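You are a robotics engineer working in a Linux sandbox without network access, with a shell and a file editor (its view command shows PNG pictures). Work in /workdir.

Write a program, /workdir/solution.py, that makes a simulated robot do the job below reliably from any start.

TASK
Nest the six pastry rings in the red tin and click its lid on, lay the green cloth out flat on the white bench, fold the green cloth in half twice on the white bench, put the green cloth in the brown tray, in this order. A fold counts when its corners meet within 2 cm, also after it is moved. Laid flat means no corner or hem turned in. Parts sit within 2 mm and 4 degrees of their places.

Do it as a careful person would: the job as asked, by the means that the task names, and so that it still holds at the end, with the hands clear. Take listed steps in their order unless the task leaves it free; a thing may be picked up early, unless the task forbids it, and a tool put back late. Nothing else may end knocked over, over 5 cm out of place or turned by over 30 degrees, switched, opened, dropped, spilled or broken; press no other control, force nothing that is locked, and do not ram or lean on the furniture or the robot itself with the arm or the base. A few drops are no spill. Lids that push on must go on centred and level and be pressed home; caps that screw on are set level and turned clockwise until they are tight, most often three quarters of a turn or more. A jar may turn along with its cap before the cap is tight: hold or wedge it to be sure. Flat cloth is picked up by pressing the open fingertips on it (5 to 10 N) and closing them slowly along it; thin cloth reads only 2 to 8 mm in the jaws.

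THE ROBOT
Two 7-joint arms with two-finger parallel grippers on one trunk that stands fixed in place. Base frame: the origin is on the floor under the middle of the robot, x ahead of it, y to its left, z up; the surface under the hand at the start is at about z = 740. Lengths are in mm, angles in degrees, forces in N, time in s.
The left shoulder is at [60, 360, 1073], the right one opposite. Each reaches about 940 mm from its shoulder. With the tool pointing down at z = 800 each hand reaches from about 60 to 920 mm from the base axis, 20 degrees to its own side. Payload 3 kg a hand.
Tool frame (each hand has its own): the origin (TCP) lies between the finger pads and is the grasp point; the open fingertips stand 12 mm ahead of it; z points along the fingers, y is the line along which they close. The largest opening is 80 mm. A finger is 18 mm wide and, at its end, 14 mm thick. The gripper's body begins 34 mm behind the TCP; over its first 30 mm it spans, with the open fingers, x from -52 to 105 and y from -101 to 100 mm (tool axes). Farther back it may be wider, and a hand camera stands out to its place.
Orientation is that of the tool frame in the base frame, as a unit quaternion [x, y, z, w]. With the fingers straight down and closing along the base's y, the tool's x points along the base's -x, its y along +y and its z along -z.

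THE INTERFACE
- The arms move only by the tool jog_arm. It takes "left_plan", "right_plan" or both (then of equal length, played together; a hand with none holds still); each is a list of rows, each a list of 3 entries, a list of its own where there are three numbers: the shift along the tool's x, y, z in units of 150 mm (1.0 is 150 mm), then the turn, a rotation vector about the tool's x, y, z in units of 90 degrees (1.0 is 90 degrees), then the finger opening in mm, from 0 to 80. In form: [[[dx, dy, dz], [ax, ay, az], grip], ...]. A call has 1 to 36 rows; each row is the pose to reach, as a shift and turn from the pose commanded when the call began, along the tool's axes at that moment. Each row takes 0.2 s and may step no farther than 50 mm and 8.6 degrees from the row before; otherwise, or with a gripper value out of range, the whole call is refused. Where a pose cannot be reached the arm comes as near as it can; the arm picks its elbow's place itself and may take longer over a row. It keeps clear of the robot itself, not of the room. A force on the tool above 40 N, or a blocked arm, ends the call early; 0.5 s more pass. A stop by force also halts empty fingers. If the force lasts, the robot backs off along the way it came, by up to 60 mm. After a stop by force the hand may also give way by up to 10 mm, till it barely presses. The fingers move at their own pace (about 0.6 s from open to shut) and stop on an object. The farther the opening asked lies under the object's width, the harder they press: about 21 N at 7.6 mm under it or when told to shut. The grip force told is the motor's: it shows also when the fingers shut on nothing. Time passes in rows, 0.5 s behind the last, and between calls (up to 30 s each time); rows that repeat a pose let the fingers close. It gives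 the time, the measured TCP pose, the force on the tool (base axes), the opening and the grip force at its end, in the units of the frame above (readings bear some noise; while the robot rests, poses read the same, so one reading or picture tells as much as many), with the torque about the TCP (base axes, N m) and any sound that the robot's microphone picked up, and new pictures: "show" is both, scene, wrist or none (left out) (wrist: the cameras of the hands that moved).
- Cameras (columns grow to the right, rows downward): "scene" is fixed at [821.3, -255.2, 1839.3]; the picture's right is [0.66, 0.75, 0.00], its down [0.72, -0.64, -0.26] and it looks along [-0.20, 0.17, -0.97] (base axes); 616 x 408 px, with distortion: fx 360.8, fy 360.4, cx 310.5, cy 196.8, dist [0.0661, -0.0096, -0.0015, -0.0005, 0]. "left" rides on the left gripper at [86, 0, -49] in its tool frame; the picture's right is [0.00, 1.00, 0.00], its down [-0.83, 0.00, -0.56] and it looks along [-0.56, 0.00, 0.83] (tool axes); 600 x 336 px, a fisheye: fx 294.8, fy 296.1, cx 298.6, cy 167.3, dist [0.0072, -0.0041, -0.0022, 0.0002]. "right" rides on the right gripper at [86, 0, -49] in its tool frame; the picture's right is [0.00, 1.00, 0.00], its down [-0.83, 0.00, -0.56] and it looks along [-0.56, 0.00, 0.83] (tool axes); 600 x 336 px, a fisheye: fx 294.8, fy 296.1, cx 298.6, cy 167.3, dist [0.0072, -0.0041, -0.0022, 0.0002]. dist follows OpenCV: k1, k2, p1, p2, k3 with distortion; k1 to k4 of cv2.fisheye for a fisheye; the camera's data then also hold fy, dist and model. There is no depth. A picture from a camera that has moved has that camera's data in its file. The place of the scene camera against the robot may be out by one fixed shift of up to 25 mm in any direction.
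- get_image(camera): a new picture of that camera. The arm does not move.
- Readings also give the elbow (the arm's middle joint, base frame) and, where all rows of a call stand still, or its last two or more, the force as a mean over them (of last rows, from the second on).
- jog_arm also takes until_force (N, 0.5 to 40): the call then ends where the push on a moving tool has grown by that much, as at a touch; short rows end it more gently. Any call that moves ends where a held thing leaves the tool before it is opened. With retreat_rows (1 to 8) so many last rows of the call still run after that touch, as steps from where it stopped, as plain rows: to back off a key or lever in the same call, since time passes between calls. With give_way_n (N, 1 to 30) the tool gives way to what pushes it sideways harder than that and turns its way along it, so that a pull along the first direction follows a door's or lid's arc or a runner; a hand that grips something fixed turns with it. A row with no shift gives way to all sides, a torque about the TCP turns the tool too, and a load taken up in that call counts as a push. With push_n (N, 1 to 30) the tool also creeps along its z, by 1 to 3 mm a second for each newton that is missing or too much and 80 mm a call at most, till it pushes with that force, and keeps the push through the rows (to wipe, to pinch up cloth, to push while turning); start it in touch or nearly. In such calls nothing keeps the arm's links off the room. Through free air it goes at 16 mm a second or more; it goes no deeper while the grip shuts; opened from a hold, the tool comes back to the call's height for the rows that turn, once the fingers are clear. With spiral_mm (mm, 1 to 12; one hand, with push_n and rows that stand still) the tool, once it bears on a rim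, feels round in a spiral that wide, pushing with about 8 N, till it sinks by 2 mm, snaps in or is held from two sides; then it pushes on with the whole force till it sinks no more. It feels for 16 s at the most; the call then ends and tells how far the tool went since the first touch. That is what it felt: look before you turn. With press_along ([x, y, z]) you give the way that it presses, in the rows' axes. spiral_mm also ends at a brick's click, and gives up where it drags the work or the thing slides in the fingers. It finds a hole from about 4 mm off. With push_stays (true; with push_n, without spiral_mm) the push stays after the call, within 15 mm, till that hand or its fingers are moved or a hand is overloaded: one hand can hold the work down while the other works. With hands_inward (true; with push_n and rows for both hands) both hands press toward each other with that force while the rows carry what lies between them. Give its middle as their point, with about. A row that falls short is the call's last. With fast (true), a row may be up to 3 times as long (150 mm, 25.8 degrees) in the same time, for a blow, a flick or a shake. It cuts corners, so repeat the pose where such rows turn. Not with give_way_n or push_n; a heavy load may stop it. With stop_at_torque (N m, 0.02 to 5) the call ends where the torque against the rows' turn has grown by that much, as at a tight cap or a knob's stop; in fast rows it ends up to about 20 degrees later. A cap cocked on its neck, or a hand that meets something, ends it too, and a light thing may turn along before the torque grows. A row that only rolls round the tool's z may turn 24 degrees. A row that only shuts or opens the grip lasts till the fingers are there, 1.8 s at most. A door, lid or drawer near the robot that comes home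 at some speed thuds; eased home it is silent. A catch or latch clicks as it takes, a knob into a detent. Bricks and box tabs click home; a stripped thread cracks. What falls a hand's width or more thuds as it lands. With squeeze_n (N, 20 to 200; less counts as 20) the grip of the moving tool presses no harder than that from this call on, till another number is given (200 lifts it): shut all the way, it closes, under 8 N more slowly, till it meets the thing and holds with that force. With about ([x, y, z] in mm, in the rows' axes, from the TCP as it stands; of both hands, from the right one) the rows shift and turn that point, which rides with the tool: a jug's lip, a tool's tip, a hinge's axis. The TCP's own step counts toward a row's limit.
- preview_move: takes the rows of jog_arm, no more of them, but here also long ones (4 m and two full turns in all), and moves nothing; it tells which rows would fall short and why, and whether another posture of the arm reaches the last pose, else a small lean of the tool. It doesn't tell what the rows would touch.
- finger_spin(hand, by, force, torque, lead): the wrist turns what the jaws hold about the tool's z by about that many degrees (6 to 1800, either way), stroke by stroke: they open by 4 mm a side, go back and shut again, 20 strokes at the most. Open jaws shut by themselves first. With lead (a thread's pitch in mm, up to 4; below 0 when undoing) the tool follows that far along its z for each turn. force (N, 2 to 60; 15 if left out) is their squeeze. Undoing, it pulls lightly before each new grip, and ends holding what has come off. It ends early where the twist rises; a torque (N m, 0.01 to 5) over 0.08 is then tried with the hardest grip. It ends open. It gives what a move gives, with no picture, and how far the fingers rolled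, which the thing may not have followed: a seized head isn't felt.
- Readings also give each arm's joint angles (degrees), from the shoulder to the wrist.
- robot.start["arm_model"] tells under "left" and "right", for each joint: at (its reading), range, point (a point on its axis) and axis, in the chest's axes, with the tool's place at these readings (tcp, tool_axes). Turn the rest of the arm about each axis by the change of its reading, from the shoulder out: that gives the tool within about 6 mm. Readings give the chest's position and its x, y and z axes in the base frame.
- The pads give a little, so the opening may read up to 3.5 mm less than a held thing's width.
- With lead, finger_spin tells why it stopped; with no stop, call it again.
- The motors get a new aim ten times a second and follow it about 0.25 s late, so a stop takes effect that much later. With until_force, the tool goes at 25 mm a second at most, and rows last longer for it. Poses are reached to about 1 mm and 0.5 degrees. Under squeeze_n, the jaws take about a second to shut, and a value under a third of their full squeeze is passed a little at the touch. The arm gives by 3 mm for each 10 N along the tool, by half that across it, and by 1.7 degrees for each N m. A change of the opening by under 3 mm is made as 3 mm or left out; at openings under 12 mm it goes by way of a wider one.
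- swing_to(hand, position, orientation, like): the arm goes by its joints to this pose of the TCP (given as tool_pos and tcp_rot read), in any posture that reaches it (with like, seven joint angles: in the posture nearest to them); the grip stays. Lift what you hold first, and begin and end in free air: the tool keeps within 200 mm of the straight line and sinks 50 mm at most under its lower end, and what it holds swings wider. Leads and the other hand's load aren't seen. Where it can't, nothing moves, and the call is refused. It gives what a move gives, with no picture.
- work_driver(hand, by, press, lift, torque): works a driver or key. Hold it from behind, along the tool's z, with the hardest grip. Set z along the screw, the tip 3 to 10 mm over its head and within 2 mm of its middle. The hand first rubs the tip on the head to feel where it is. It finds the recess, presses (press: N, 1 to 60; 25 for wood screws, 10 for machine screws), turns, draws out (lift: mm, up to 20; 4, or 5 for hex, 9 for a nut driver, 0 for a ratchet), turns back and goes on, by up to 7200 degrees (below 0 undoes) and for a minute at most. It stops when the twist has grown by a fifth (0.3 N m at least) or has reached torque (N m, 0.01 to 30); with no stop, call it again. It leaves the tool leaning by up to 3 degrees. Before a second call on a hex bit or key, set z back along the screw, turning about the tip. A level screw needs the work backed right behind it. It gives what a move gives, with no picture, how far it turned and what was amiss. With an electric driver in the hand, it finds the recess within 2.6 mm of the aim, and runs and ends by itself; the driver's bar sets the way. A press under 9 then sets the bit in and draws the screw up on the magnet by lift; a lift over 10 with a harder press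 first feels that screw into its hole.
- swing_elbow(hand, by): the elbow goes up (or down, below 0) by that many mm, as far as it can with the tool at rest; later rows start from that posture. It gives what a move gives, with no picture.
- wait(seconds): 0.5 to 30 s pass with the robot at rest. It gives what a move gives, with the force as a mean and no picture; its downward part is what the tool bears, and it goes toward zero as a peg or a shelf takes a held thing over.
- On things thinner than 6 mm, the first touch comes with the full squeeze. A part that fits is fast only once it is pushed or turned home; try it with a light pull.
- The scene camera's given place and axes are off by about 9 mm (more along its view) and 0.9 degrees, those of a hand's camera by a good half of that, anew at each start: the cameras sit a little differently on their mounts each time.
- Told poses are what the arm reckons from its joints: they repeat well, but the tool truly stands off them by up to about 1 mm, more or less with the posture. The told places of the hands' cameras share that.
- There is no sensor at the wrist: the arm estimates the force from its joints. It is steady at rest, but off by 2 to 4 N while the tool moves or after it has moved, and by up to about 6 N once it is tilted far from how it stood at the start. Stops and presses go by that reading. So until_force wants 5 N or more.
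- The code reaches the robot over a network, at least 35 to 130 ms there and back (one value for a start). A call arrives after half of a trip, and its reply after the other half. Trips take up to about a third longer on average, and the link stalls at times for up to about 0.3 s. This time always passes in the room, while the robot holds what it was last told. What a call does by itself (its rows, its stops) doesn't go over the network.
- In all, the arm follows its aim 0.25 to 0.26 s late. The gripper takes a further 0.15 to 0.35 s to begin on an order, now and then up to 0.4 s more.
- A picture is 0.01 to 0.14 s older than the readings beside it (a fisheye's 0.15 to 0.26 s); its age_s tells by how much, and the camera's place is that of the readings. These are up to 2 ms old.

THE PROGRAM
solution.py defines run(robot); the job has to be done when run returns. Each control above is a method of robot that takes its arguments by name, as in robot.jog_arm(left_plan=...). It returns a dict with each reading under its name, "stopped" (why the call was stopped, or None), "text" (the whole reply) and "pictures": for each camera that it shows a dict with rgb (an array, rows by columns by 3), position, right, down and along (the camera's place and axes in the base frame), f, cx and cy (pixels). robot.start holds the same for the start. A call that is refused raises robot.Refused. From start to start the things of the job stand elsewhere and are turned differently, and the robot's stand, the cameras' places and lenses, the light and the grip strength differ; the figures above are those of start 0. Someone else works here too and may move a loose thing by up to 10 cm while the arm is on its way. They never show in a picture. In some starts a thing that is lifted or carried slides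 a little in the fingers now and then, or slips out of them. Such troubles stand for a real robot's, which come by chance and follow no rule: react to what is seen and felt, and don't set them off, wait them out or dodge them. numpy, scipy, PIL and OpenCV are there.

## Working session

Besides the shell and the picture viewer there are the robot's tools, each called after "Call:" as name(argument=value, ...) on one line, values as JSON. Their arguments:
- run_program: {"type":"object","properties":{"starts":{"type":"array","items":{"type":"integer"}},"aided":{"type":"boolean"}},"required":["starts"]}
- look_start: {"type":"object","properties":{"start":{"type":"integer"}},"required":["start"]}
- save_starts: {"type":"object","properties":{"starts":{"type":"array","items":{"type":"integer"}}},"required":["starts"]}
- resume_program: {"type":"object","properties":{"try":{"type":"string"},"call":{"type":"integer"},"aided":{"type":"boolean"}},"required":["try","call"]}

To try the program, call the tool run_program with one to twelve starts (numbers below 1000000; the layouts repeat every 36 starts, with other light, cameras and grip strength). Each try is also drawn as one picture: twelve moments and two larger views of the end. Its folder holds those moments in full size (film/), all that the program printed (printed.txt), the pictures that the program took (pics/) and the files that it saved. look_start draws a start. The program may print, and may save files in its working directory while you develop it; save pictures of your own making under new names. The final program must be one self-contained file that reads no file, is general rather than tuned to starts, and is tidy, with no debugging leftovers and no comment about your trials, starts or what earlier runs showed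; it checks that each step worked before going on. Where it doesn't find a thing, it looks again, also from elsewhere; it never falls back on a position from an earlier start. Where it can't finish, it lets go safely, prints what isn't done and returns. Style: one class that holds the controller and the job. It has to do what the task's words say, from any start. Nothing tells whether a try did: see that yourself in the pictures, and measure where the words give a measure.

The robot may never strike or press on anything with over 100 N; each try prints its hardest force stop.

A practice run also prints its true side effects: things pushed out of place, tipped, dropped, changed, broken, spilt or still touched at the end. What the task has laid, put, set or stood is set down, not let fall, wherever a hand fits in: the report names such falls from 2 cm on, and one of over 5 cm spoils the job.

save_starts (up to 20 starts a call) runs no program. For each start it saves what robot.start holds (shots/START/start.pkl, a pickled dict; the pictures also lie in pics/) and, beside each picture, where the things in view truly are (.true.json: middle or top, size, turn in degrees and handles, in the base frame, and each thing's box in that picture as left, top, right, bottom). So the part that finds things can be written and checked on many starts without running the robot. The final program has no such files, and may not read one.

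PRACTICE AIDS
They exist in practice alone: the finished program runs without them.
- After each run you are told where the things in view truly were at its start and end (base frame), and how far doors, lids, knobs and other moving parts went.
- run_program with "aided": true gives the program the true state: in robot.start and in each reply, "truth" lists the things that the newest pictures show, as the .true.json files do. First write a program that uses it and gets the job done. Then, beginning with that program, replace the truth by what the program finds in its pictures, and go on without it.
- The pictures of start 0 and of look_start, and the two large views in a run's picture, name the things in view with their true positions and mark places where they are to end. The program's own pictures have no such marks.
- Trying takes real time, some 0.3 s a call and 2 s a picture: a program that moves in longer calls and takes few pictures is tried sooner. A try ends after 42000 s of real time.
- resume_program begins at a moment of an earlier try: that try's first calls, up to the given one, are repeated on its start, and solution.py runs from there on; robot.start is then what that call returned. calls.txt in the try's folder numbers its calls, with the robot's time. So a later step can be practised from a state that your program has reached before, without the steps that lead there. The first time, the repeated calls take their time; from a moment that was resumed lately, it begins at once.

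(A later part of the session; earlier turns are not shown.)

```bash
cd /workdir; cat src/70_fold.py src/20_cloth_vision.py
```

```text
    # ------------------------------------------------------------ folding and stowing the cloth

    def end_poses(self, tips, line):
        """Poses on the bench at the corners of an end of the cloth, which lies ahead of this line."""
        return {hand: self.pinch_pose(hand, tips[hand] + CORNER_DEPTH * inward(line, hand), heading(inward(line, hand)))
                for hand in HANDS}

    def hem_poses(self, tips, line, forward, inside):
        """Poses on the bench that close square to a hem, so far ahead of it and so far inside its ends."""
        return {hand: pose_at(tips[hand] + forward * direction(line - 90) + inside * inward(line, hand, 90),
                              PRESS_Z, line - 90 - SIDE[hand] * 90, -8) for hand in HANDS}

    def can_fold(self, points):
        """Whether the flat cloth lies so that both hands can take its left end."""
        tips, line = rear_corners(points, 0.0)
        return np.linalg.norm(tips[LEFT] - tips[RIGHT]) < BREADTH + 40 and all(
            self.slack(hand, pose) > 0 and self.is_free(pose[:2]) for hand, pose in self.end_poses(tips, line).items())

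    def take_end(self, points):
        """Pinches the left end of the flat cloth at both corners and lifts it a little; gives the hands' span."""
        tips, line = rear_corners(points, 0.0)
        shots = self.hover(self.end_poses(tips, line), points, CORNER_OPENING)
        tips = {hand: corner_near(shots[hand], tips[hand], inward(line, hand), 25).tip for hand in HANDS}
        line = pair_between(tips[LEFT], tips[RIGHT], line).line
        self.pinch(self.end_poses(tips, line))
        grasp = self.as_held(Pair(0, 0, 0, line, 0, 45.0, 45.0))
        self.carry_cloth(ahead(grasp._replace(span=grasp.span - 5), 15, PRESS_Z + 60), speed=100)
        return grasp.span - 5

    def fold_first(self, points):
        """Hangs the flat cloth from its left end, lays the other end down and brings the held one over it.

        The held corners stay the same side up throughout, so that they come to lie flat.  The upper
        layer is set a little toward the robot, as it will take the shorter way round the second fold.
        """
        hem = Pair(max(self.near_edge + 168, 590), 155.0, 0.0, 0.0, self.take_end(points))
        hang, half = LENGTH - 42, LENGTH / 2
        self.carry_cloth(ahead(hem, -75, BENCH_Z + hang + 45), speed=170, dwell=5)
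        self.carry_cloth(ahead(hem, -75, BENCH_Z + hang + 23), ahead(hem, 90, BENCH_Z + hang - 44),
                         ahead(hem, half + 20, BENCH_Z + hang - half + 30), speed=120, dwell=3)
        tips = {hand: ahead(hem, -35, 0)[:2] - BREADTH / 2 * inward(hem.line, hand, 90) for hand in HANDS}

        def seen(hand, reach):
            return corner_near(self.shoot(hand), tips[hand], inward(hem.line, hand), reach, BENCH_Z + 3).tip

        def approach(*steps, **options):
            line = pair_between(tips[LEFT], tips[RIGHT], hem.line).line
            forward = direction(line - 90)
            poses = self.end_poses({hand: tips[hand] + 3 * forward - 7 * direction(line) for hand in HANDS}, line)
            apart = (poses[LEFT] - poses[RIGHT])[:2]
            excess = max(0.0, np.linalg.norm(apart) - hem.span - 1) * unit(apart)
            paths = {hand: [shifted(pose, np.r_[distance * forward - SIDE[hand] * excess / 2, height, -SIDE[hand] * toe])
                            for distance, height, toe in steps] for hand, pose in poses.items()}
            self.check_hold(HANDS, self.move({hand: [self.lean(hand, pose) if pose[2] > 810 else pose for pose in path]
                                              for hand, path in paths.items()}, **options))

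        error, run = seen(RIGHT, 80) - tips[RIGHT], half - INSET - 5
        tips = {hand: tips[hand] + error for hand in HANDS}
        approach((run, run + 5, 45), (run / 2, run / 2 + 12, 22), (15, 38, 0), speed=100, dwell=3)
        tips = {hand: seen(hand, 70) for hand in HANDS}
        approach((2, 26, 0), (0, 13, 0), speed=50, dwell=1)
        approach((0, 10, 0), dwell=1)
        self.cloth = np.array(ahead(hem, half / 2 - 35, 0)[:2])
        self.smooth_corners(LAYER, 8)

    def seen_ends(self, shots, tips, line, way, reach):
        """The corners of the folded cloth's near (1) or far (-1) side; the right one, on the first crease, stands higher."""
        found = {}
        for hand, shot in shots.items():
            with suppress(Failed):
                found[hand] = corner_near(shot, tips[hand], inward(line, hand, 90 - 45 * way), reach,
                                          BENCH_Z + (3 if hand == LEFT else 8)).tip
        if not found:
            raise Failed("the corners of the cloth are not where they should be")
        shift = np.mean([found[hand] - tips[hand] for hand in found], axis=0)
        return {hand: found.get(hand, tips[hand] + shift) for hand in HANDS}

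    def far_side(self, points):
        """The far corners of the folded cloth, and the heading of the line between them."""
        tips, line = rear_corners(points, 270.0)
        return {hand: tips[OTHER[hand]] for hand in HANDS}, line - 180

    def fold_second(self, points):
        """Turns the far half of the halved cloth over onto the near half, like a page, and irons its hem open."""
        (far, line), base = self.far_side(points), rear_corners(points, 90.0)[0]
        line = heading(sum(far[hand] - base[hand] for hand in HANDS)) + 90
        back = direction(line + 90)
        shots = self.hover(self.hem_poses(far, line, -48, 18), points, 64.0)
        taking = self.hem_poses(self.seen_ends(shots, far, line, -1, 25), line, -48, 18)
        self.pinch(taking, dict.fromkeys(HANDS, back))
        start = {hand: self.pose(hand)[:2] for hand in HANDS}
        for steps in (((0.15, 34), (0.5, 72), (0.8, 44)), ((0.97, 24),), ((1.0, 20),)):
            ends = self.hem_poses(base, line, 72, 16)
            self.check_hold(HANDS, self.move(
                {hand: [pose_at(start[hand] + share * (end[:2] - start[hand]), PRESS_Z + height, *end[3:])
                        for share, height in steps] for hand, end in ends.items()}, speed=80, dwell=3))
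            if steps[-1][0] < 1:
                base = self.seen_ends({LEFT: self.shoot(LEFT)}, base, line, 1, 45)
        self.fingers(HANDS, 15, 30, 40, 40)
        self.lift_hands(HANDS, 50)
        for inside in (130, 85):
            self.iron(self.hem_poses(base, line, inside, 26), back)
        self.cloth = sum(base.values()) / 2 - BREADTH / 4 * back

    def fold_cloth(self):
        """Spreads the cloth and folds it twice, anew if a fold turns out badly; gives its outline."""
        folds = 0
        for _ in range(16):
            try:
                points = self.see_cloth() if folds else self.spread()
                if folds and not lies_folded(points, folds):
                    folds = 0
                elif folds == 2:
                    return points
                else:
                    (self.fold_second if folds else self.fold_first)(points)
                    folds += 1
            except Failed:
                self.put_down()
        raise Failed("the folds do not come out even")

    def scoop(self, tip, line):
        """With the right hand, pins the folded cloth near its closed corner and pushes the far crease up against the pin."""
        back, opening, pitches = direction(line + 90), 46.0, (4.0, 15.0)

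        def pin(pose, gap):
            return pose[:3] + tool_axes(pose) @ [0, max(gap, 4) / 2, TIP]

        def over(tip):
            return pose_at(tip + (SCOOP_PIN[0] - opening / 2) * back + SCOOP_PIN[1] * direction(line), PRESS_Z, line)

        self.grip[RIGHT] = opening
        shot = self.look_from(RIGHT, self.lean(RIGHT, raised(over(tip), 840)))
        tip = corner_near(shot, tip, inward(line, RIGHT, 135), 30, BENCH_Z + 8).tip
        self.touch_down({RIGHT: turned(over(tip), direction(line), pitches[0])})
        here, plan = self.pose(RIGHT), []
        gaps = [opening] * 3 + [*np.linspace(opening, 0, 13), 0.0, 0.0]
        for gap, before in zip(gaps, [opening] + gaps):
            pose = turned(here, direction(line), np.interp(gap, [6, opening], pitches[::-1]) - pitches[0])
            plan.append(self.rows(RIGHT, [shifted(pose, pin(here, opening) - pin(pose, before))])[0][:2] + [float(gap)])
        self.jog({RIGHT: plan}, push_n=10)
        self.grip[RIGHT] = 0.0
        self.check_hold([RIGHT], not self.state["stopped"])

    def draw_in(self, points):
        """Takes the folded cloth at its closed corner, where all layers hang together, and draws it over the tray's rim."""
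        tips, line = self.far_side(points)
        self.scoop(tips[RIGHT], line)
        start = self.pose(RIGHT)[:2]
        end = self.tray.middle + closed_corner(self.tray.axis, 10)
        for steps in (((0.03, 70), (0.4, 70)), ((0.7, 66), (0.9, 40), (1.0, 15))):
            path = [self.lean(RIGHT, pose_at(start + share * (end - start), PRESS_Z + height, self.tray.axis))
                    for share, height in steps]
            self.check_hold([RIGHT], self.go(RIGHT, *path, speed=70))
        self.cloth = self.tray.middle

    def free_right_hand(self):
        self.fingers([RIGHT], 14, 26, 26)
        self.go(RIGHT, shifted(self.pose(RIGHT), np.r_[10 * direction(self.tray.axis - 90), 8]), speed=40)
        self.lift_hands([RIGHT])

    def stow(self, points):
        """Sets the tray corner to corner with the folded cloth and draws that into it."""
        for _ in range(5):
            middle, line = fit_rectangle(points).middle, self.far_side(points)[1]
            if max(depth_in(self.tray.corners, xy) for xy in points) < 0:
                self.slide_tray(middle + 3.4 * closed_corner(line), line)
                points = self.see_cloth()
            with suppress(Failed):
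                self.draw_in(points)
            self.free_right_hand()
            points = self.see_cloth(330, TRAY_FLOOR_Z + 5)
            if min(depth_in(self.tray.corners, xy) for xy in points) > 12 and lies_folded(points, 2):
                return
            if not measures(fit_rectangle(points, snap=0), LENGTH / 2, BREADTH / 2, 40, 40):
                break
        raise Failed("the cloth does not come to lie neatly in the tray")

    def cloth_to_tray(self):
        """Folds the cloth and puts it in the tray; begins again if it comes undone on the way."""
        for _ in range(2):
            with suppress(Failed):
                return self.stow(self.fold_cloth())
            self.slide_tray(*self.tray_home)
        return self.stow(self.fold_cloth())


# ---------------------------------------------------------------- the cloth in pictures

def colour_map(shots, colour, z=BENCH_Z + 2):
    """The map cells that have a colour, and those that are seen at all."""
    seen = sum(map_of(shot, shot.visible, z) for shot in shots)
    coloured = sum(map_of(shot, colour_mask(shot, colour) * shot.visible, z) for shot in shots)
    mask = (coloured > np.maximum(0.5 * seen, 0.3)).astype(np.uint8)
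    mask = cv2.morphologyEx(cv2.morphologyEx(mask, cv2.MORPH_OPEN, disc(3)), cv2.MORPH_CLOSE, disc(3))
    return mask, seen > 0.5


def border(mask):
    """The outline, anticlockwise in even steps, of a map's largest patch; None if that is small."""
    contours = cv2.findContours(mask, cv2.RETR_EXTERNAL, cv2.CHAIN_APPROX_NONE)[0]
    contour = max(contours, key=cv2.contourArea, default=None)
    if contour is None or cv2.contourArea(contour) * CELL ** 2 < 4000:
        return None
    points = to_bench(contour[:, 0])
    points = gaussian_filter1d(points, 1.2, axis=0, mode="wrap")
    if area(points) < 0:
        points = points[::-1]
    closed = np.vstack([points, points[:1]])
    run = np.r_[0, np.cumsum(np.linalg.norm(np.diff(closed, axis=0), axis=1))]
    steps = np.arange(0, run[-1] - 1, CELL)
    points = np.c_[np.interp(steps, run, closed[:, 0]), np.interp(steps, run, closed[:, 1])]
    tangents = unit(np.roll(points, -2, axis=0) - np.roll(points, 2, axis=0))
    return points + 0.45 * CELL * tangents[:, ::-1] * [1, -1]


def cross(a, b):
    return a[..., 0] * b[..., 1] - a[..., 1] * b[..., 0]


def area(points):
    return cross(points, np.roll(points, -1, axis=0)).sum() / 2


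def fit_line(points):
    """A point on the line through these points, and its direction from the first to the last."""
    middle = points.mean(axis=0)
    along = np.linalg.svd(points - middle)[2][0]
    return middle, along * np.sign((points[-1] - points[0]) @ along)


def meet(first, second):
    """Where two lines cross."""
    return first[0] + first[1] * cross(second[0] - first[0], second[1]) / cross(first[1], second[1])


def find_corners(points):
    """The jutting corners of an outline."""
    ahead, behind = (unit(np.roll(points, -step, axis=0) - points) for step in (14, -14))
    angles = np.degrees(np.arctan2(cross(ahead, behind), (ahead * behind).sum(axis=1))) % 360
    corners = []
    for index in np.flatnonzero((angles < 135) & (angles == minimum_filter1d(angles, 29, mode="wrap"))):
        sides = [np.take(points, index + way * np.arange(3, 22), axis=0, mode="wrap") for way in (1, -1)]
        lines = [fit_line(side) for side in sides]
        angle = np.degrees(np.arccos(np.clip(lines[0][1] @ lines[1][1], -1, 1)))
        apex = meet(*lines) if 25 < angle < 150 else points[index]
        blunt = float(np.linalg.norm(apex - points[index]))
        rough = max(np.abs(cross(side - line[0], line[1])).max() for side, line in zip(sides, lines))
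        corners.append(SimpleNamespace(
            tip=apex if blunt < 5 else points[index], angle=angle, blunt=blunt,
            inward=unit(ahead[index] + behind[index]), flaw=blunt + rough + abs(angle - 90) / 4))
    return corners


def nearest(points, places):
    """The points of an outline that are nearest to some places."""
    return points[np.linalg.norm(points - np.asarray(places)[..., None, :], axis=-1).argmin(axis=-1)]


def depth_in(points, xy):
    """How far a place lies inside an outline; below 0, outside."""
    return cv2.pointPolygonTest(points.astype(np.float32), (float(xy[0]), float(xy[1])), True)


def fit_rectangle(points, snap=24.0):
    """The four straight sides that fit an outline; its corners go anticlockwise, a long side first.

    Where the outline has a sharp corner close by, that is taken.
    """
    box = cv2.boxPoints(cv2.minAreaRect(points.astype(np.float32))).astype(float)
    box = box if area(box) > 0 else box[::-1]
    box = np.roll(box, -int(np.linalg.norm(box[1] - box[0]) < np.linalg.norm(box[2] - box[1])), axis=0)
    lines = [fit_line(nearest(points, np.linspace(a, b, 40)[3:-3])) for a, b in zip(box, np.roll(box, -1, axis=0))]
    corners = box
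    if all(cross(lines[i - 1][1], lines[i][1]) > 0.8 for i in range(4)):
        corners = np.array([meet(lines[i - 1], lines[i]) for i in range(4)])
    sharp = [corner for corner in find_corners(points) if abs(corner.angle - 90) < 20 and corner.blunt < 7]
    matches = [[corner.tip for corner in sharp if np.linalg.norm(corner.tip - xy) < snap] for xy in corners]
    corners = np.array([tips[0] if tips else xy for tips, xy in zip(matches, corners)])
    sides = np.roll(corners, -1, axis=0) - corners
    return SimpleNamespace(
        corners=corners, middle=corners.mean(axis=0), axis=wrap(heading(sides[0] - sides[2]), 180),
        lengths=np.linalg.norm(sides[::2], axis=1), breadths=np.linalg.norm(sides[1::2], axis=1),
        rough=max(abs(depth_in(corners, xy)) for xy in points[::3]), sharp=all(matches),
        blunt=np.linalg.norm(nearest(points, corners) - corners, axis=1).max())


def measures(rectangle, length, breadth, under, over):
    """Whether an outline is a clean rectangle whose sides are this long, within a margin."""
    errors = np.r_[rectangle.lengths - length, rectangle.breadths - breadth]
    return -under < errors.min() and errors.max() < over and rectangle.rough < 14 and rectangle.blunt < 20


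def lies_flat(points):
    """Whether an outline is that of the whole cloth, with no corner or hem turned in."""
    rectangle = fit_rectangle(points)
    return area(points) > 0.95 * LENGTH * BREADTH and measures(rectangle, LENGTH, BREADTH, 11, 20) and rectangle.sharp


def lies_folded(points, folds):
    """Whether an outline is that of the cloth folded in half once or twice."""
    length, breadth = (BREADTH + 5, LENGTH / 2 - 12) if folds == 1 else (LENGTH / 2 - 9, BREADTH / 2 - 4)
    return measures(fit_rectangle(points, snap=0), length, breadth, 19, 19)


def ahead(pair, distance, z):
    """A pair shifted forward, square to its line, and set at a height."""
    x, y = np.array(pair[:2]) + distance * direction(pair.line - 90)
    return pair._replace(x=x, y=y, z=z)


def splay(span):
    """The tilt that keeps the wrists apart when the hands are this close."""
    return float(np.clip((span - 260) / 5, -12, 0))


def inward(line, hand, toe=45.0):
    """The way into the cloth from the corner that a hand holds, if the cloth lies ahead of this line."""
    return direction(line - 90 - SIDE[hand] * toe)


def rear_corners(points, line):
    """The corners of a rectangle's rear side, which runs along about this line, and that side's heading."""
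    corners = fit_rectangle(points).corners
    tips = {hand: corners[np.argmin(corners @ inward(line, hand))] for hand in HANDS}
    return tips, pair_between(tips[LEFT], tips[RIGHT], line).line


def closed_corner(line, beyond=0.0):
    """From the middle of the twice folded cloth, which lies along this line, to where it is held, or a little beyond."""
    offset = (BREADTH / 4 - SCOOP_PIN[0] + 5) * direction(line - 90) - (LENGTH / 4 - SCOOP_PIN[1]) * direction(line)
    return offset + beyond * unit(offset)


def corner_near(shot, xy, way, reach, z=BENCH_Z + 2):
    """The corner of the cloth that lies near a place and leads about this way into the cloth."""
    points = border(colour_map([shot], "cloth", z)[0])
    corners = [corner for corner in ([] if points is None else find_corners(points))
               if corner.inward @ way > 0.85 and np.linalg.norm(corner.tip - xy) < reach]
    if not corners:
        raise Failed("a corner of the cloth is not where it should be")
    return min(corners, key=lambda corner: np.linalg.norm(corner.tip - xy))


def pair_between(left, right, line):
    """The pair with its fingertips on the bench at these places, along about this line."""
    return Pair(*(left + right) / 2, PRESS_Z, line + wrap(heading(left - right) - line), np.linalg.norm(left - right))


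def corner_at(points, xy, way):
    """The corner of an outline near a place that leads about this way into it, or else its blunt end there."""
    corners = [corner for corner in find_corners(points)
               if corner.angle < 112 and corner.inward @ way > 0.6 and np.linalg.norm(corner.tip - xy) < 45]
    if corners:
        return min(corners, key=lambda corner: np.linalg.norm(corner.tip - xy))
    depth = next((depth for depth in range(-20, 200, 2) if depth_in(points, xy + depth * way) > 0), 200)
    return SimpleNamespace(tip=xy + (depth - 6) * way, inward=way, flaw=15 + abs(depth) / 2)


def edge_between(points, corners):
    """An edge of the cloth with a corner for each hand; its way is -1 if the cloth lies ahead of its line, else 1."""
    def way(left, right):
        return np.sign(cross(left.tip - right.tip, points.mean(axis=0) - right.tip))

    left, right = sorted(corners, key=lambda corner: -corner.tip[1])
    if abs(heading(left.tip - right.tip) - 90) > 62 and way(left, right) > 0:
        left, right = right, left
    return SimpleNamespace(
        corners={LEFT: left, RIGHT: right}, flaw=left.flaw + right.flaw, middle=(left.tip + right.tip) / 2,
        length=np.linalg.norm(left.tip - right.tip), line=90 + wrap(heading(left.tip - right.tip) - 90),
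        way=way(left, right), short=False)


def open_edges(points):
    """The four edges of a cloth that lies nearly open."""
    box = fit_rectangle(points, snap=0).corners
    ways = unit(unit(np.roll(box, 1, axis=0) - box) + unit(np.roll(box, -1, axis=0) - box))
    corners = [corner_at(points, xy, way) for xy, way in zip(box, ways)]
    edges = [edge_between(points, (corners[i - 1], corners[i])) for i in range(4)]
    edges[0].short = edges[2].short = True
    return edges


def turned_corners(points):
    """Of a cloth that lies open otherwise, the corners that are turned in: where each belongs, and its fold."""
    rectangle = fit_rectangle(points)
    if area(points) < 0.86 * LENGTH * BREADTH or rectangle.lengths.min() < LENGTH - 45:
        return []
    return [SimpleNamespace(tip=tip, way=unit(tip - fold), size=np.linalg.norm(tip - fold))
            for tip, fold in zip(rectangle.corners, nearest(points, rectangle.corners))
            if np.linalg.norm(tip - fold) > 13 and depth_in(points, tip) < 0]


def crossing_edges(points):
    """The long edges of a cloth that lies folded along its diagonal.

    Each runs from one of two peaks, past the notch between them, to the farther end of the fold.
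    """
    hull = cv2.convexHull(points.astype(np.float32))[:, 0].astype(float)
    ends = np.array(max(combinations(hull, 2), key=lambda pair: np.linalg.norm(pair[1] - pair[0])))
    along = unit(ends[1] - ends[0])
    runs, heights = (points - ends.mean(axis=0)) @ along, np.abs(cross(along, points - ends[0]))
    depths = np.array([depth_in(hull, xy) for xy in points]) * (heights > 110) * (np.abs(runs) < 110)
    notch, edges = np.argmax(depths), []
    for end, side in ((ends[0], 1), (ends[1], -1)):
        tall = heights * (side * (runs - runs[notch]) >= 0 if depths[notch] > 8 else 1)
        peak = points[tall > tall.max() - 4].mean(axis=0)
        inner = points[np.linalg.norm(points - end, axis=1) < 60].mean(axis=0)
        edge = edge_between(points, [corner_at(points, peak, unit(unit(ends - peak).sum(axis=0))),
                                     corner_at(points, end, unit(inner - end))])
        edge.notch, edge.onward = points[notch], unit(unit(end - points[notch]) + unit(points[notch] - peak))
        if tall.max() > 150 and edge.length > 380:
            edges.append(edge)
    return edges


def seam_contrast(shot, start, along):
    """How dark a line a picture shows on the cloth, from near a place on in about this direction."""
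    steps, offsets = np.arange(0, 90, 2.0), np.arange(-22, 22.1, 1.0)
    contrasts = []
    for angle in np.arange(-12, 12.1, 1.5) + heading(along):
        xy = start + steps[:, None, None] * direction(angle) + offsets[:, None] * across(direction(angle))
        pixels = project(shot, np.dstack([xy, np.full(xy.shape[:2], BENCH_Z + 4)]))
        light = np.log(sample(shot.grey, pixels) + 1)
        cloth = sample(colour_mask(shot, "cloth") * shot.visible, pixels) > 0.9
        darkness = (light[:, :-8] + light[:, 8:]) / 2 - light[:, 4:-4]
        contrasts.append((darkness * cloth[:, :-8] * cloth[:, 8:]).mean(axis=0).max())
    return max(contrasts)


def has_moved(shot, points):
    """Whether a picture shows cloth well outside an earlier outline."""
    mask = colour_map([shot], "cloth")[0] & colour_map([shot], "cloth", BENCH_Z + 24)[0]
    around = np.zeros_like(mask)
    cv2.circle(around, tuple(int(v) for v in to_cells(shot.pose)), int(260 / CELL), 1, -1)
    cv2.fillPoly(around, [to_cells(points).astype(np.int32)], 0)
    return cv2.morphologyEx(mask & around, cv2.MORPH_OPEN, disc(7)).sum() * CELL ** 2 > 1200


# ---------------------------------------------------------------- the bench and the tray in pictures

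def bench_edge(shots, start, outward):
    """Where the bench ends, going from a place on it in a direction."""
    steps = np.arange(0, 560, CELL)
    xy = start + steps[:, None, None] * outward + np.arange(-150, 151, 10)[:, None] * across(outward)
    strength = np.zeros(len(steps) - 6)
    for shot in shots:
        pixels = project(shot, np.dstack([xy, np.full(xy.shape[:2], BENCH_Z)]))
        grey, chroma, seen = (sample(image, pixels) for image in (shot.grey, shot.chroma, shot.visible))
        change = (np.abs(grey[6:] - grey[:-6]) + np.abs(chroma[6:] - chroma[:-6])) / (grey[:-6] + 10)
        strength = np.maximum(strength, np.median(change * (seen[6:] * seen[:-6] > 0.9), axis=1))
    return start + steps[np.argmax(strength > min(0.7 * strength.max(), 0.3))] * outward


def detect_tray(shot):
    """The rectangle of the tray's rim, or None."""
    mask = colour_map([shot], "brown", TRAY_RIM_Z)[0]
    _, labels, stats, _ = cv2.connectedComponentsWithStats(cv2.morphologyEx(mask, cv2.MORPH_CLOSE, disc(7)))
    for index in 1 + np.argsort(-stats[1:, cv2.CC_STAT_AREA])[:4]:
        points = border((labels == index).astype(np.uint8))
        if points is not None:
            rectangle = fit_rectangle(points, snap=0)
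            if np.abs([rectangle.lengths - TRAY[0], rectangle.breadths - TRAY[1]]).max() < 22:
                rectangle.axis = 45 + wrap(rectangle.axis - 45, 180)
                return rectangle
    return None
```

```bash
cd /workdir; cat src/40_rings.py
```

```text
    # ------------------------------------------------------------ finding the tin and its rings

    def survey(self, names):
        """Looks over the bench until these things are found; returns the pictures."""
        views = [((420, 280), 380, 0), ((700, 280), 380, 0), ((560, 130), 330, -85),
                 ((560, 420), 330, -85), ((800, 100), 260, 0), ((800, 430), 260, 0),
                 ((330, 100), 260, 0), ((330, 430), 260, 0), ((560, -150), 330, -30)]
        self.park(RIGHT)
        shots, found = [], {name: [] for name in ROUND}
        for xy, height, yaw in views:
            shots.append(self.look_from(LEFT, self.view_pose(LEFT, np.array(xy), height, yaw)))
            for name in {*names, "lid"}:
                found[name] += [fit for fit in detect_round(shots[-1], name)
                                if fit.match > (0.5 if name == "tin" else 0.62)]
            best = {name: best_supported(found[name]) for name in ROUND}
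            if best["lid"] is not None:         # the lid's wall looks like the tin's band
                best["tin"] = best_supported(
                    [fit for fit in found["tin"] if np.linalg.norm(fit.foot - best["lid"].foot) > 45])
            if all(best[name] is not None for name in names) and len(shots) >= 2:
                break
        for name in names:
            if best[name] is None:
                raise Failed(f"the {label(name)} is not found")
            self.places[name] = best[name].foot
        return shots

    def calibrate(self, shots):
        """Finds how the hand cameras sit on their mounts, from views of the rings all round."""
        rings = np.array([self.places[name][:2] for name in RINGS])
        middle = (rings.mean(axis=0) + [560, 280]) / 2
        shots.append(self.look_from(LEFT, self.view_pose(LEFT, middle, 270, self.bearing(LEFT, middle) + 80)))
        near = min(rings[1:], key=lambda xy: np.linalg.norm(xy - [560, 280]))
        for twist in (85, -5, -95, -185):
            shots.append(self.look_from(LEFT, pose_at(near, 824, self.bearing(LEFT, near) + twist), z=824))
        shots.append(self.look_from(LEFT, self.view_pose(LEFT, middle, 270, self.bearing(LEFT, middle) - 175)))
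        self.park(LEFT)
        near = min(rings, key=lambda xy: np.linalg.norm(xy - [480, -50]))
        for twist, xy, height in ((0, (middle + near) / 2, 330), (0, near, 150), (90, near, 150),
                                  (-80, near, 190)):
            shots.append(self.look_from(RIGHT, self.view_pose(RIGHT, xy, height, self.bearing(RIGHT, xy) + twist)))
        self.park(RIGHT)
        mounts, self.places = adjust_mounts(shots, self.places, self.mount)
        self.mount.update(mounts)
        green = sum(map_of(shot, colour_mask(shot, "cloth") * shot.visible, BENCH_Z + 25) for shot in shots[:2])
        green = cv2.morphologyEx((green > 0.5).astype(np.uint8), cv2.MORPH_OPEN, disc(9))
        self.pile = to_bench(np.argwhere(green[::6, ::6])[:, ::-1] * 6)
        self.near_edge = bench_edge(shots[:2], rings.mean(axis=0), direction(180))[0]
        self.left_edge = bench_edge(shots[:2], rings.mean(axis=0), direction(90))[1]

    def locate(self, shot, name):
        """Updates a thing's place from a close picture; gives how far off it was, or None."""
        known = self.places[name]
        fit = fit_round(shot, name, known)
        if fit.match < 0.6 or np.linalg.norm(fit.foot - known) > 6:
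            rival = {"tin": "lid", "lid": "tin"}.get(name)
            fits = [fit for fit in [fit] + detect_round(shot, name)
                    if fit.match >= 0.6 and np.linalg.norm(fit.foot - known) < 130
                    and (rival is None or np.linalg.norm(fit.foot - self.places[rival]) > 40)]
            if not fits:
                return None
            fit = max(fits, key=lambda fit: fit.match * fit.count)
        self.places[name] = fit.foot - (self.tin_bias * sight(shot, fit.foot) if name == "tin" else 0)
        return float(np.linalg.norm(self.places[name] - known))

    def look_at_tin(self):
        """Two close pictures of the tin from different sides; updates its place."""
        for _ in range(4):
            hand = self.tin_hand()
            self.park(OTHER[hand])
            tin, here = self.places["tin"], self.pose(hand)
            views = [view for tilt in TILTS for twist in range(-180, 91, 15) for view in close_views(
                pose_at(tin, tin[2] + 36, self.bearing(hand, tin) + SIDE[hand] * twist, tilt))
                if self.slack(hand, view) > 5]
            sides = [heading(tin - view[:3] - tool_axes(view) @ CAMERA) for view in views]

            def effort(pair):
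                a, b = (views[i] for i in pair)
                return (abs(a[3] - here[3]) / 2 + abs(a[3] - b[3]) + 4 * (a[4] + b[4])
                        + 5 * max(0, 88 - abs(wrap(sides[pair[0]] - sides[pair[1]]))))

            shots = []
            for index in min(np.ndindex(len(views), len(views)), key=effort):
                near = np.linalg.norm(self.pose(hand)[:2] - tin[:2]) < 130
                shots.append(self.look_from(hand, views[index], z=0 if near else 840))
                off = self.locate(shots[-1], "tin")
                if off is None:
                    self.find_again("tin")
                if off is None or off > 15:
                    break
            else:
                fits = [fit_round(shot, "tin", self.places["tin"]).foot for shot in shots]
                self.places["tin"], bias = cross_bearings(shots, fits)
                self.tin_bias = float(np.clip((self.tin_bias + bias) / 2 if self.tin_bias else bias, -2, 2))
                return shots
        raise Failed("the tin is not where it was seen")

    def notice_moves(self, shot, skip):
        """Notes the other loose things that a picture shows elsewhere; tells whether any is."""
        moved = False
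        for name in set(self.places) - {skip, "tin", *self.nested}:
            fits = [fit for fit in detect_round(shot, name) if fit.match > 0.8 and fit.count > 40]
            if fits and 12 < np.linalg.norm(fits[0].foot - self.places[name]) < 130:
                self.places[name], moved = fits[0].foot, True
        return moved

    # ------------------------------------------------------------ planning grasps

    def obstacles(self, skip):
        """Rows of x, y, radius and top of what stands on the bench."""
        rows = []
        for name, foot in self.places.items():
            if name not in skip and name not in self.nested:
                rows.append([*foot[:2], ROUND[name][1], BENCH_Z + (34 if name == "tin" else 31)])
                if name == "lid":
                    rows.append([*foot[:2], KNOB / 2, BENCH_Z + KNOB_TOP])
        return np.reshape(rows, (-1, 4))

    def clearance(self, pose, opening, skip):
        """The least distance of the hand's parts from the things round about."""
        fingers = [[x, side * (opening / 2 + y), z] for x in (-9, 9) for side in (-1, 1)
                   for y, z in ((0, TIP), (14, TIP), (20, -4), (30, -18))]
        body = [[x, y, -34] for x in (-52, -20, 20, 60, 105) for y in range(-100, 101, 25)]
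        points = pose[:3] + np.array(fingers + body) @ tool_axes(pose).T
        things = np.vstack([self.obstacles(skip),
                            np.c_[self.pile, np.tile([-8, BENCH_Z + 40], (len(self.pile), 1))]])
        level = np.linalg.norm(points[:, None, :2] - things[:, :2], axis=2) - things[:, 2]
        return float(np.maximum(level, 2 * (points[:, None, 2] - things[:, 3])).min(initial=100))

    def best_grasp(self, hand, name, foot, tilt):
        """The cost and pose of the best grasp, with this tilt, of a thing whose foot is there."""
        options = [(np.inf, None)]
        skip = (name, "tin") if foot[2] > BENCH_Z else (name,)
        for twist in range(-180, 91, 15):
            yaw = self.bearing(hand, foot) + SIDE[hand] * twist
            pose = pose_at(foot, foot[2] + hold_height(name), yaw, tilt)
            slack = min(self.slack(hand, pose), self.slack(hand, shifted(pose, 60 * UP)),
                        self.slack(hand, self.close_view(hand, pose)))
            room = self.clearance(pose, width(name) + 12, skip) if slack > 0 else 0
            if room > 2:
                cost = abs(twist) / 30 + tilt / 3 + max(0, 16 - room) + max(0, 25 - slack) / 3
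                options.append((cost, pose))
        return min(options, key=lambda option: option[0])

    def close_view(self, hand, grasp):
        """The close view of a grasp's place that is easier to reach."""
        return min(close_views(grasp),
                   key=lambda pose: abs(np.linalg.norm(pose[:2] - self.shoulder[hand][:2]) - 550))

    def seat(self, name):
        return self.places["tin"] + UP * (LID_SEAT if name == "lid" else TIN_FLOOR)

    def plan_transfer(self, name):
        """The hand and grasp for a thing, and where it goes: onto the tin or, failing that, nearer."""
        for target, hands in ((self.seat(name), [self.tin_hand()]), (self.free_spot(name), HANDS)):
            plans = []
            for hand in hands:
                for tilt in TILTS:
                    pick, place = (self.best_grasp(hand, name, foot, tilt) for foot in (self.places[name], target))
                    plans.append(SimpleNamespace(cost=pick[0] + place[0], hand=hand, pick=pick[1],
                                                 place=place[1], final=target[2] > BENCH_Z))
            plan = min(plans, key=lambda plan: plan.cost)
            if np.isfinite(plan.cost):
                return plan
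        raise Failed(f"no hand can grasp the {label(name)}")

    def tin_hand(self):
        """The left hand if it can work at the tin, else the right."""
        able = any(self.best_grasp(LEFT, "lid", self.seat("lid"), tilt)[1] is not None for tilt in TILTS)
        return LEFT if able else RIGHT

    def free_spot(self, name):
        """A place in easy reach of both hands that is as far from the things as can be."""
        things = np.vstack([self.obstacles((name,))[:, :2], self.pile])
        middle = np.mean([foot[:2] for foot in self.places.values()], axis=0)
        spots = [middle + [dx, dy] for dx in range(-100, 101, 20) for dy in range(-160, 121, 20)]

        def merit(xy):
            reaches = [np.linalg.norm(xy - self.shoulder[hand][:2]) for hand in HANDS]
            return (min(np.linalg.norm(things - xy, axis=1).min(), 120) - abs(reaches[0] - 540) / 5
                    - max(0, reaches[1] - 760) / 3)

        return np.r_[max(spots, key=merit), BENCH_Z]

    # ------------------------------------------------------------ moving the rings and the lid

    def pick_up(self, name):
        """Takes a ring or the lid; gives the plan for it."""
        for _ in range(5):
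            plan = self.plan_transfer(name)
            hand, pick = plan.hand, plan.pick
            self.park(OTHER[hand])
            self.grip[hand] = min(width(name) + 12, 80.0)
            shot = self.look_from(hand, self.close_view(hand, pick), z=840)
            off = self.locate(shot, name)
            if off is None:
                self.find_again(name)
            elif not self.notice_moves(shot, name) and off < 8:
                break
        else:
            raise Failed(f"the {label(name)} is not where it was seen")
        pick[:2] = self.places[name][:2]
        self.go(hand, shifted(pick, 45 * UP), shifted(pick, 22 * UP), speed=150)
        self.grasp(hand, name, pick, self.places[name])
        return plan

    def grasp(self, hand, name, pose, foot):
        """Goes down to a pose and grips the thing whose foot is there."""
        if not self.go(hand, shifted(pose, -self.off_centre[hand] * tool_axes(pose)[:, 1]), until_force=8):
            raise Failed(f"the fingers met something on the way to the {label(name)}")
        self.fingers([hand], 0)
        if abs(self.gap(hand) - width(name) + 0.5) > 3.5:
            raise Failed(f"the grasp of the {label(name)} missed")
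        pose = self.pose(hand)
        self.load[hand] = name
        self.hold = (foot - pose[:3]) @ tool_axes(pose)
        self.hold[1] = self.off_centre[hand]

    def carry(self, hand, goal):
        """Carries the held thing to a pose, no higher than the things on the way call for."""
        name, start = self.load[hand], self.pose(hand)
        route = self.route(hand, start, goal, goal[2])
        track = np.array([a[:2] + (b[:2] - a[:2]) * t for a, b in zip(route, route[1:])
                          for t in np.linspace(0, 1, 25)])
        things = np.vstack([self.obstacles((name,)),
                            np.c_[self.pile, np.tile([0, BENCH_Z + 70], (len(self.pile), 1))]])
        distance = np.linalg.norm(track[:, None] - things[:, :2], axis=2).min(axis=0) - things[:, 2]
        top = things[distance < ROUND[name][1] + 15, 3].max(initial=BENCH_Z + 34)
        z = top + 9 + hold_height(name)
        if start[2] < z - 3:
            self.go(hand, raised(start, z), speed=120, dwell=1)
        if not self.state["stopped"]:
            self.travel(hand, goal, z, speed=170, dwell=3)
        if abs(self.gap(hand) - width(name) + 0.5) > 4 or self.state["stopped"]:
            raise Failed(f"the {label(name)} slipped")

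    def held(self, shot, name):
        """The fit of the thing in the fingers."""
        axes = tool_axes(shot.pose)
        foot = shot.pose[:3] + axes @ self.hold
        fit = fit_round(shot, name, foot, reaches=(8, 4, 2))
        if fit.match > 0.75 and np.linalg.norm(fit.foot - foot) < 3:
            aside = (fit.foot - foot) @ axes[:, 1]
            self.off_centre[shot.hand] = self.hold[1] + 0.7 * aside
            fit.foot += (foot + aside * axes[:, 1] - fit.foot) / 2
            return fit
        return max((fit_round(shot, name, foot - UP * sunk, np.eye(3), hinges=[axes[:, 1]], reaches=(14, 6, 2))
                    for sunk in (0, 6)), key=lambda fit: fit.match)

    def aim(self, hand, place):
        """Brings the held thing over the tin; gives the pose at which it would sit in its seat."""
        name = self.load[hand]
        for _ in range(5):
            place[:2] = self.places["tin"][:2]
            self.carry(hand, self.close_view(hand, place))
            shot = self.shoot(hand)
            fit = self.held(shot, name)
            if fit.match < 0.55 or fit.axis[2] < np.cos(np.radians(4.5)):
                raise Failed(f"the {label(name)} has shifted in the fingers")
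            hide_round(shot, name, fit.foot, fit.axis)
            off = self.locate(shot, "tin")
            if off is None:
                raise Failed("the tin is not where it was seen")
            if off < 4:
                return np.r_[self.seat(name) + shot.pose[:3] - fit.foot, shot.pose[3:]]
        raise Failed(f"the {label(name)} could not be brought over the tin")

    def release(self, hand):
        self.fingers([hand], self.gap(hand) + 11)
        self.load[hand] = None
        self.go(hand, shifted(self.pose(hand), 40 * UP), speed=150)

    def set_down(self, hand, pose):
        """Sets the held thing on the bench."""
        name = self.load[hand]
        self.carry(hand, shifted(pose, 45 * UP))
        self.go(hand, shifted(pose, -6 * UP), until_force=6)
        self.places[name] = np.r_[pose[:2], BENCH_Z]
        self.release(hand)

    def lower_into_seat(self, hand, seated):
        """Lowers the held thing from clear above the rings; tells whether it went all the way."""
        lid = self.load[hand] == "lid"
        above = shifted(seated, (30 if lid else 36) * UP)
        self.go(hand, raised(above, max(above[2], self.pose(hand)[2] - 5)), speed=150)
        self.settle(hand, above)
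        if self.go(hand, shifted(seated, (14 if lid else 5) * UP), until_force=6):
            self.settle(hand, shifted(seated, (14 if lid else 5) * UP))
            self.go(hand, shifted(seated, -4 * UP), until_force=6)
        return self.pose(hand)[2] < seated[2] + (7 if lid else 3.5)

    def bring_to_tin(self, name):
        """Picks a thing up and lowers it into its seat; gives the hand, which still holds it."""
        plan = self.pick_up(name)
        if not plan.final:
            self.set_down(plan.hand, plan.place)
            plan = self.pick_up(name)
        if not (plan.final and self.lower_into_seat(plan.hand, self.aim(plan.hand, plan.place))):
            raise Failed(f"the {label(name)} did not go into its seat")
        return plan.hand

    def offset_in_tin(self, name):
        """How far a ring stands from the middle of the tin, or None if it is not seen there."""
        shots, offsets = self.look_at_tin(), []
        for shot in shots:
            tin = fit_round(shot, "tin", self.places["tin"]).foot + TIN_FLOOR * UP
            fit = max((fit_round(shot, name, tin, reaches=reaches)
                       for reaches in ((3, 2), (8, 3, 2), (30, 8, 3, 2))), key=lambda fit: fit.match)
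            if fit.match < 0.45:
                return None
            offsets.append(fit.foot - tin)
        offset, bias = cross_bearings(shots, offsets, self.places["tin"])
        return offset if abs(bias) < 4 else None

    def centre_ring(self, name):
        """Checks that the outermost ring stands in the middle of the tin, and shifts it if not."""
        for _ in range(4):
            offset = self.offset_in_tin(name)
            if offset is None or np.linalg.norm(offset) < 0.9:
                return
            hand, foot = self.tin_hand(), self.seat(name) + offset
            grasp = min((self.best_grasp(hand, name, foot, tilt) for tilt in TILTS), key=lambda option: option[0])[1]
            self.grip[hand] = min(width(name) + 12, 80.0)
            self.travel(hand, shifted(grasp, 22 * UP), z=0)
            self.grasp(hand, name, grasp, foot)
            pose = self.pose(hand)
            grasp = shifted(pose, (self.seat(name) - pose[:3] - tool_axes(pose) @ self.hold) * [1, 1, 0])
            self.settle(hand, shifted(grasp, 2.5 * UP))
            self.go(hand, shifted(grasp, -3 * UP), until_force=6)
            self.release(hand)

    def nest_ring(self, name):
        if name not in self.nested:
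            self.release(self.bring_to_tin(name))
            self.nested.append(name)
        self.centre_ring(name)

    def close_tin(self, name):
        self.snapped = False
        hand = self.bring_to_tin(name)
        for force in (20, 27, 30, 30):
            if not self.snapped:
                self.fingers([hand], *[0] * 8, push_n=force, press_along=(-UP @ tool_axes(self.pose(hand))).tolist())
        if not self.snapped:
            raise Failed("the lid did not click")
        self.release(hand)
        self.nested.append(name)

    # ------------------------------------------------------------ mishaps with the rings and the lid

    def put_aside(self, hand):
        """Frees a hand: what it holds is set down on a free spot."""
        name = self.load[hand]
        if name is not None and name not in self.nested and self.gap(hand) > width(name) - 5:
            pose = self.pose(hand)
            spot = self.free_spot(name)
            yaw = pose[3] + self.bearing(hand, spot) - self.bearing(hand, pose)
            try:
                self.set_down(hand, pose_at(spot, BENCH_Z + hold_height(name), yaw, *pose[4:]))
            except Failed:
                pass
        if self.load[hand] is not None:
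            if name not in self.nested:
                self.places[name] = np.r_[self.pose(hand)[:2], BENCH_Z]
            self.release(hand)

    def find_again(self, name):
        """Finds a thing that was dropped or moved; stands it up if it has fallen on its side."""
        hand = self.tin_hand()
        self.park(OTHER[hand])
        for height, yaw in ((260, 0), (200, -80), (360, 60)):
            xy = self.places[name][:2]
            shot = self.look_from(hand, self.view_pose(hand, xy, height, self.bearing(hand, xy) + SIDE[hand] * yaw))
            self.notice_moves(shot, name)
            fits = [fit for fit in detect_round(shot, name) if fit.match > 0.65 and (
                name != "tin" or "lid" in self.nested or np.linalg.norm(fit.foot - self.places["lid"]) > 45)]
            lying = detect_lying(shot, name) if name in RINGS else None
            if lying is not None and not (fits and fits[0].match > lying.match):
                return self.stand_up(hand, name, lying)
            if fits:
                self.places[name] = fits[0].foot
                return None
        return self.survey([name])

    def stand_up(self, hand, name, fit):
        """Takes a ring that lies on its side and tips it onto its end."""
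        radius, middle = ROUND[name][1], fit.foot + 15 * fit.axis
        yaw = self.bearing(hand, middle) + wrap(heading(fit.axis) - self.bearing(hand, middle), 180)
        self.grip[hand] = min(width(name) + 16, 80.0)
        shot = self.look_from(hand, pose_at(middle, middle[2] + 75, yaw))
        fit = detect_lying(shot, name)
        if fit is None:
            raise Failed(f"the {label(name)} has rolled away")
        middle = fit.foot + 15 * fit.axis
        self.places[name] = np.r_[middle[:2], BENCH_Z]
        pick = pose_at(middle, max(middle[2], BENCH_Z + 16), yaw + wrap(heading(fit.axis) - yaw, 180), -12)
        self.go(hand, shifted(pick, 60 * UP), shifted(pick, (radius + 16) * UP), speed=150)
        self.grasp(hand, name, pick, middle)
        spot = self.free_spot(name)
        place = pose_at(spot, BENCH_Z + 18 + radius / 2, self.bearing(hand, spot), 47)
        self.carry(hand, shifted(place, 50 * UP))
        self.go(hand, shifted(place, -8 * UP), until_force=6)
        self.places[name] = spot
        self.release(hand)

    def take_stock(self, name):
        """After a mishap with a thing: sees to the rings in the tin, and finds the thing."""
        if name in RINGS and name not in self.nested and self.offset_in_tin(name) is not None:
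            self.nested.append(name)
        if name not in self.nested:
            if self.nested:
                self.centre_ring(self.nested[-1])
            self.find_again(name)

    def fill_tin(self):
        self.calibrate(self.survey(list(ROUND)))
        self.look_at_tin()
        for name in (*RINGS, "lid"):
            for attempt in range(6):
                try:
                    if attempt:
                        self.take_stock(name)
                    (self.close_tin if name == "lid" else self.nest_ring)(name)
                    break
                except Failed:
                    for hand in HANDS:
                        self.put_aside(hand)
                    if attempt == 5:
                        raise
```

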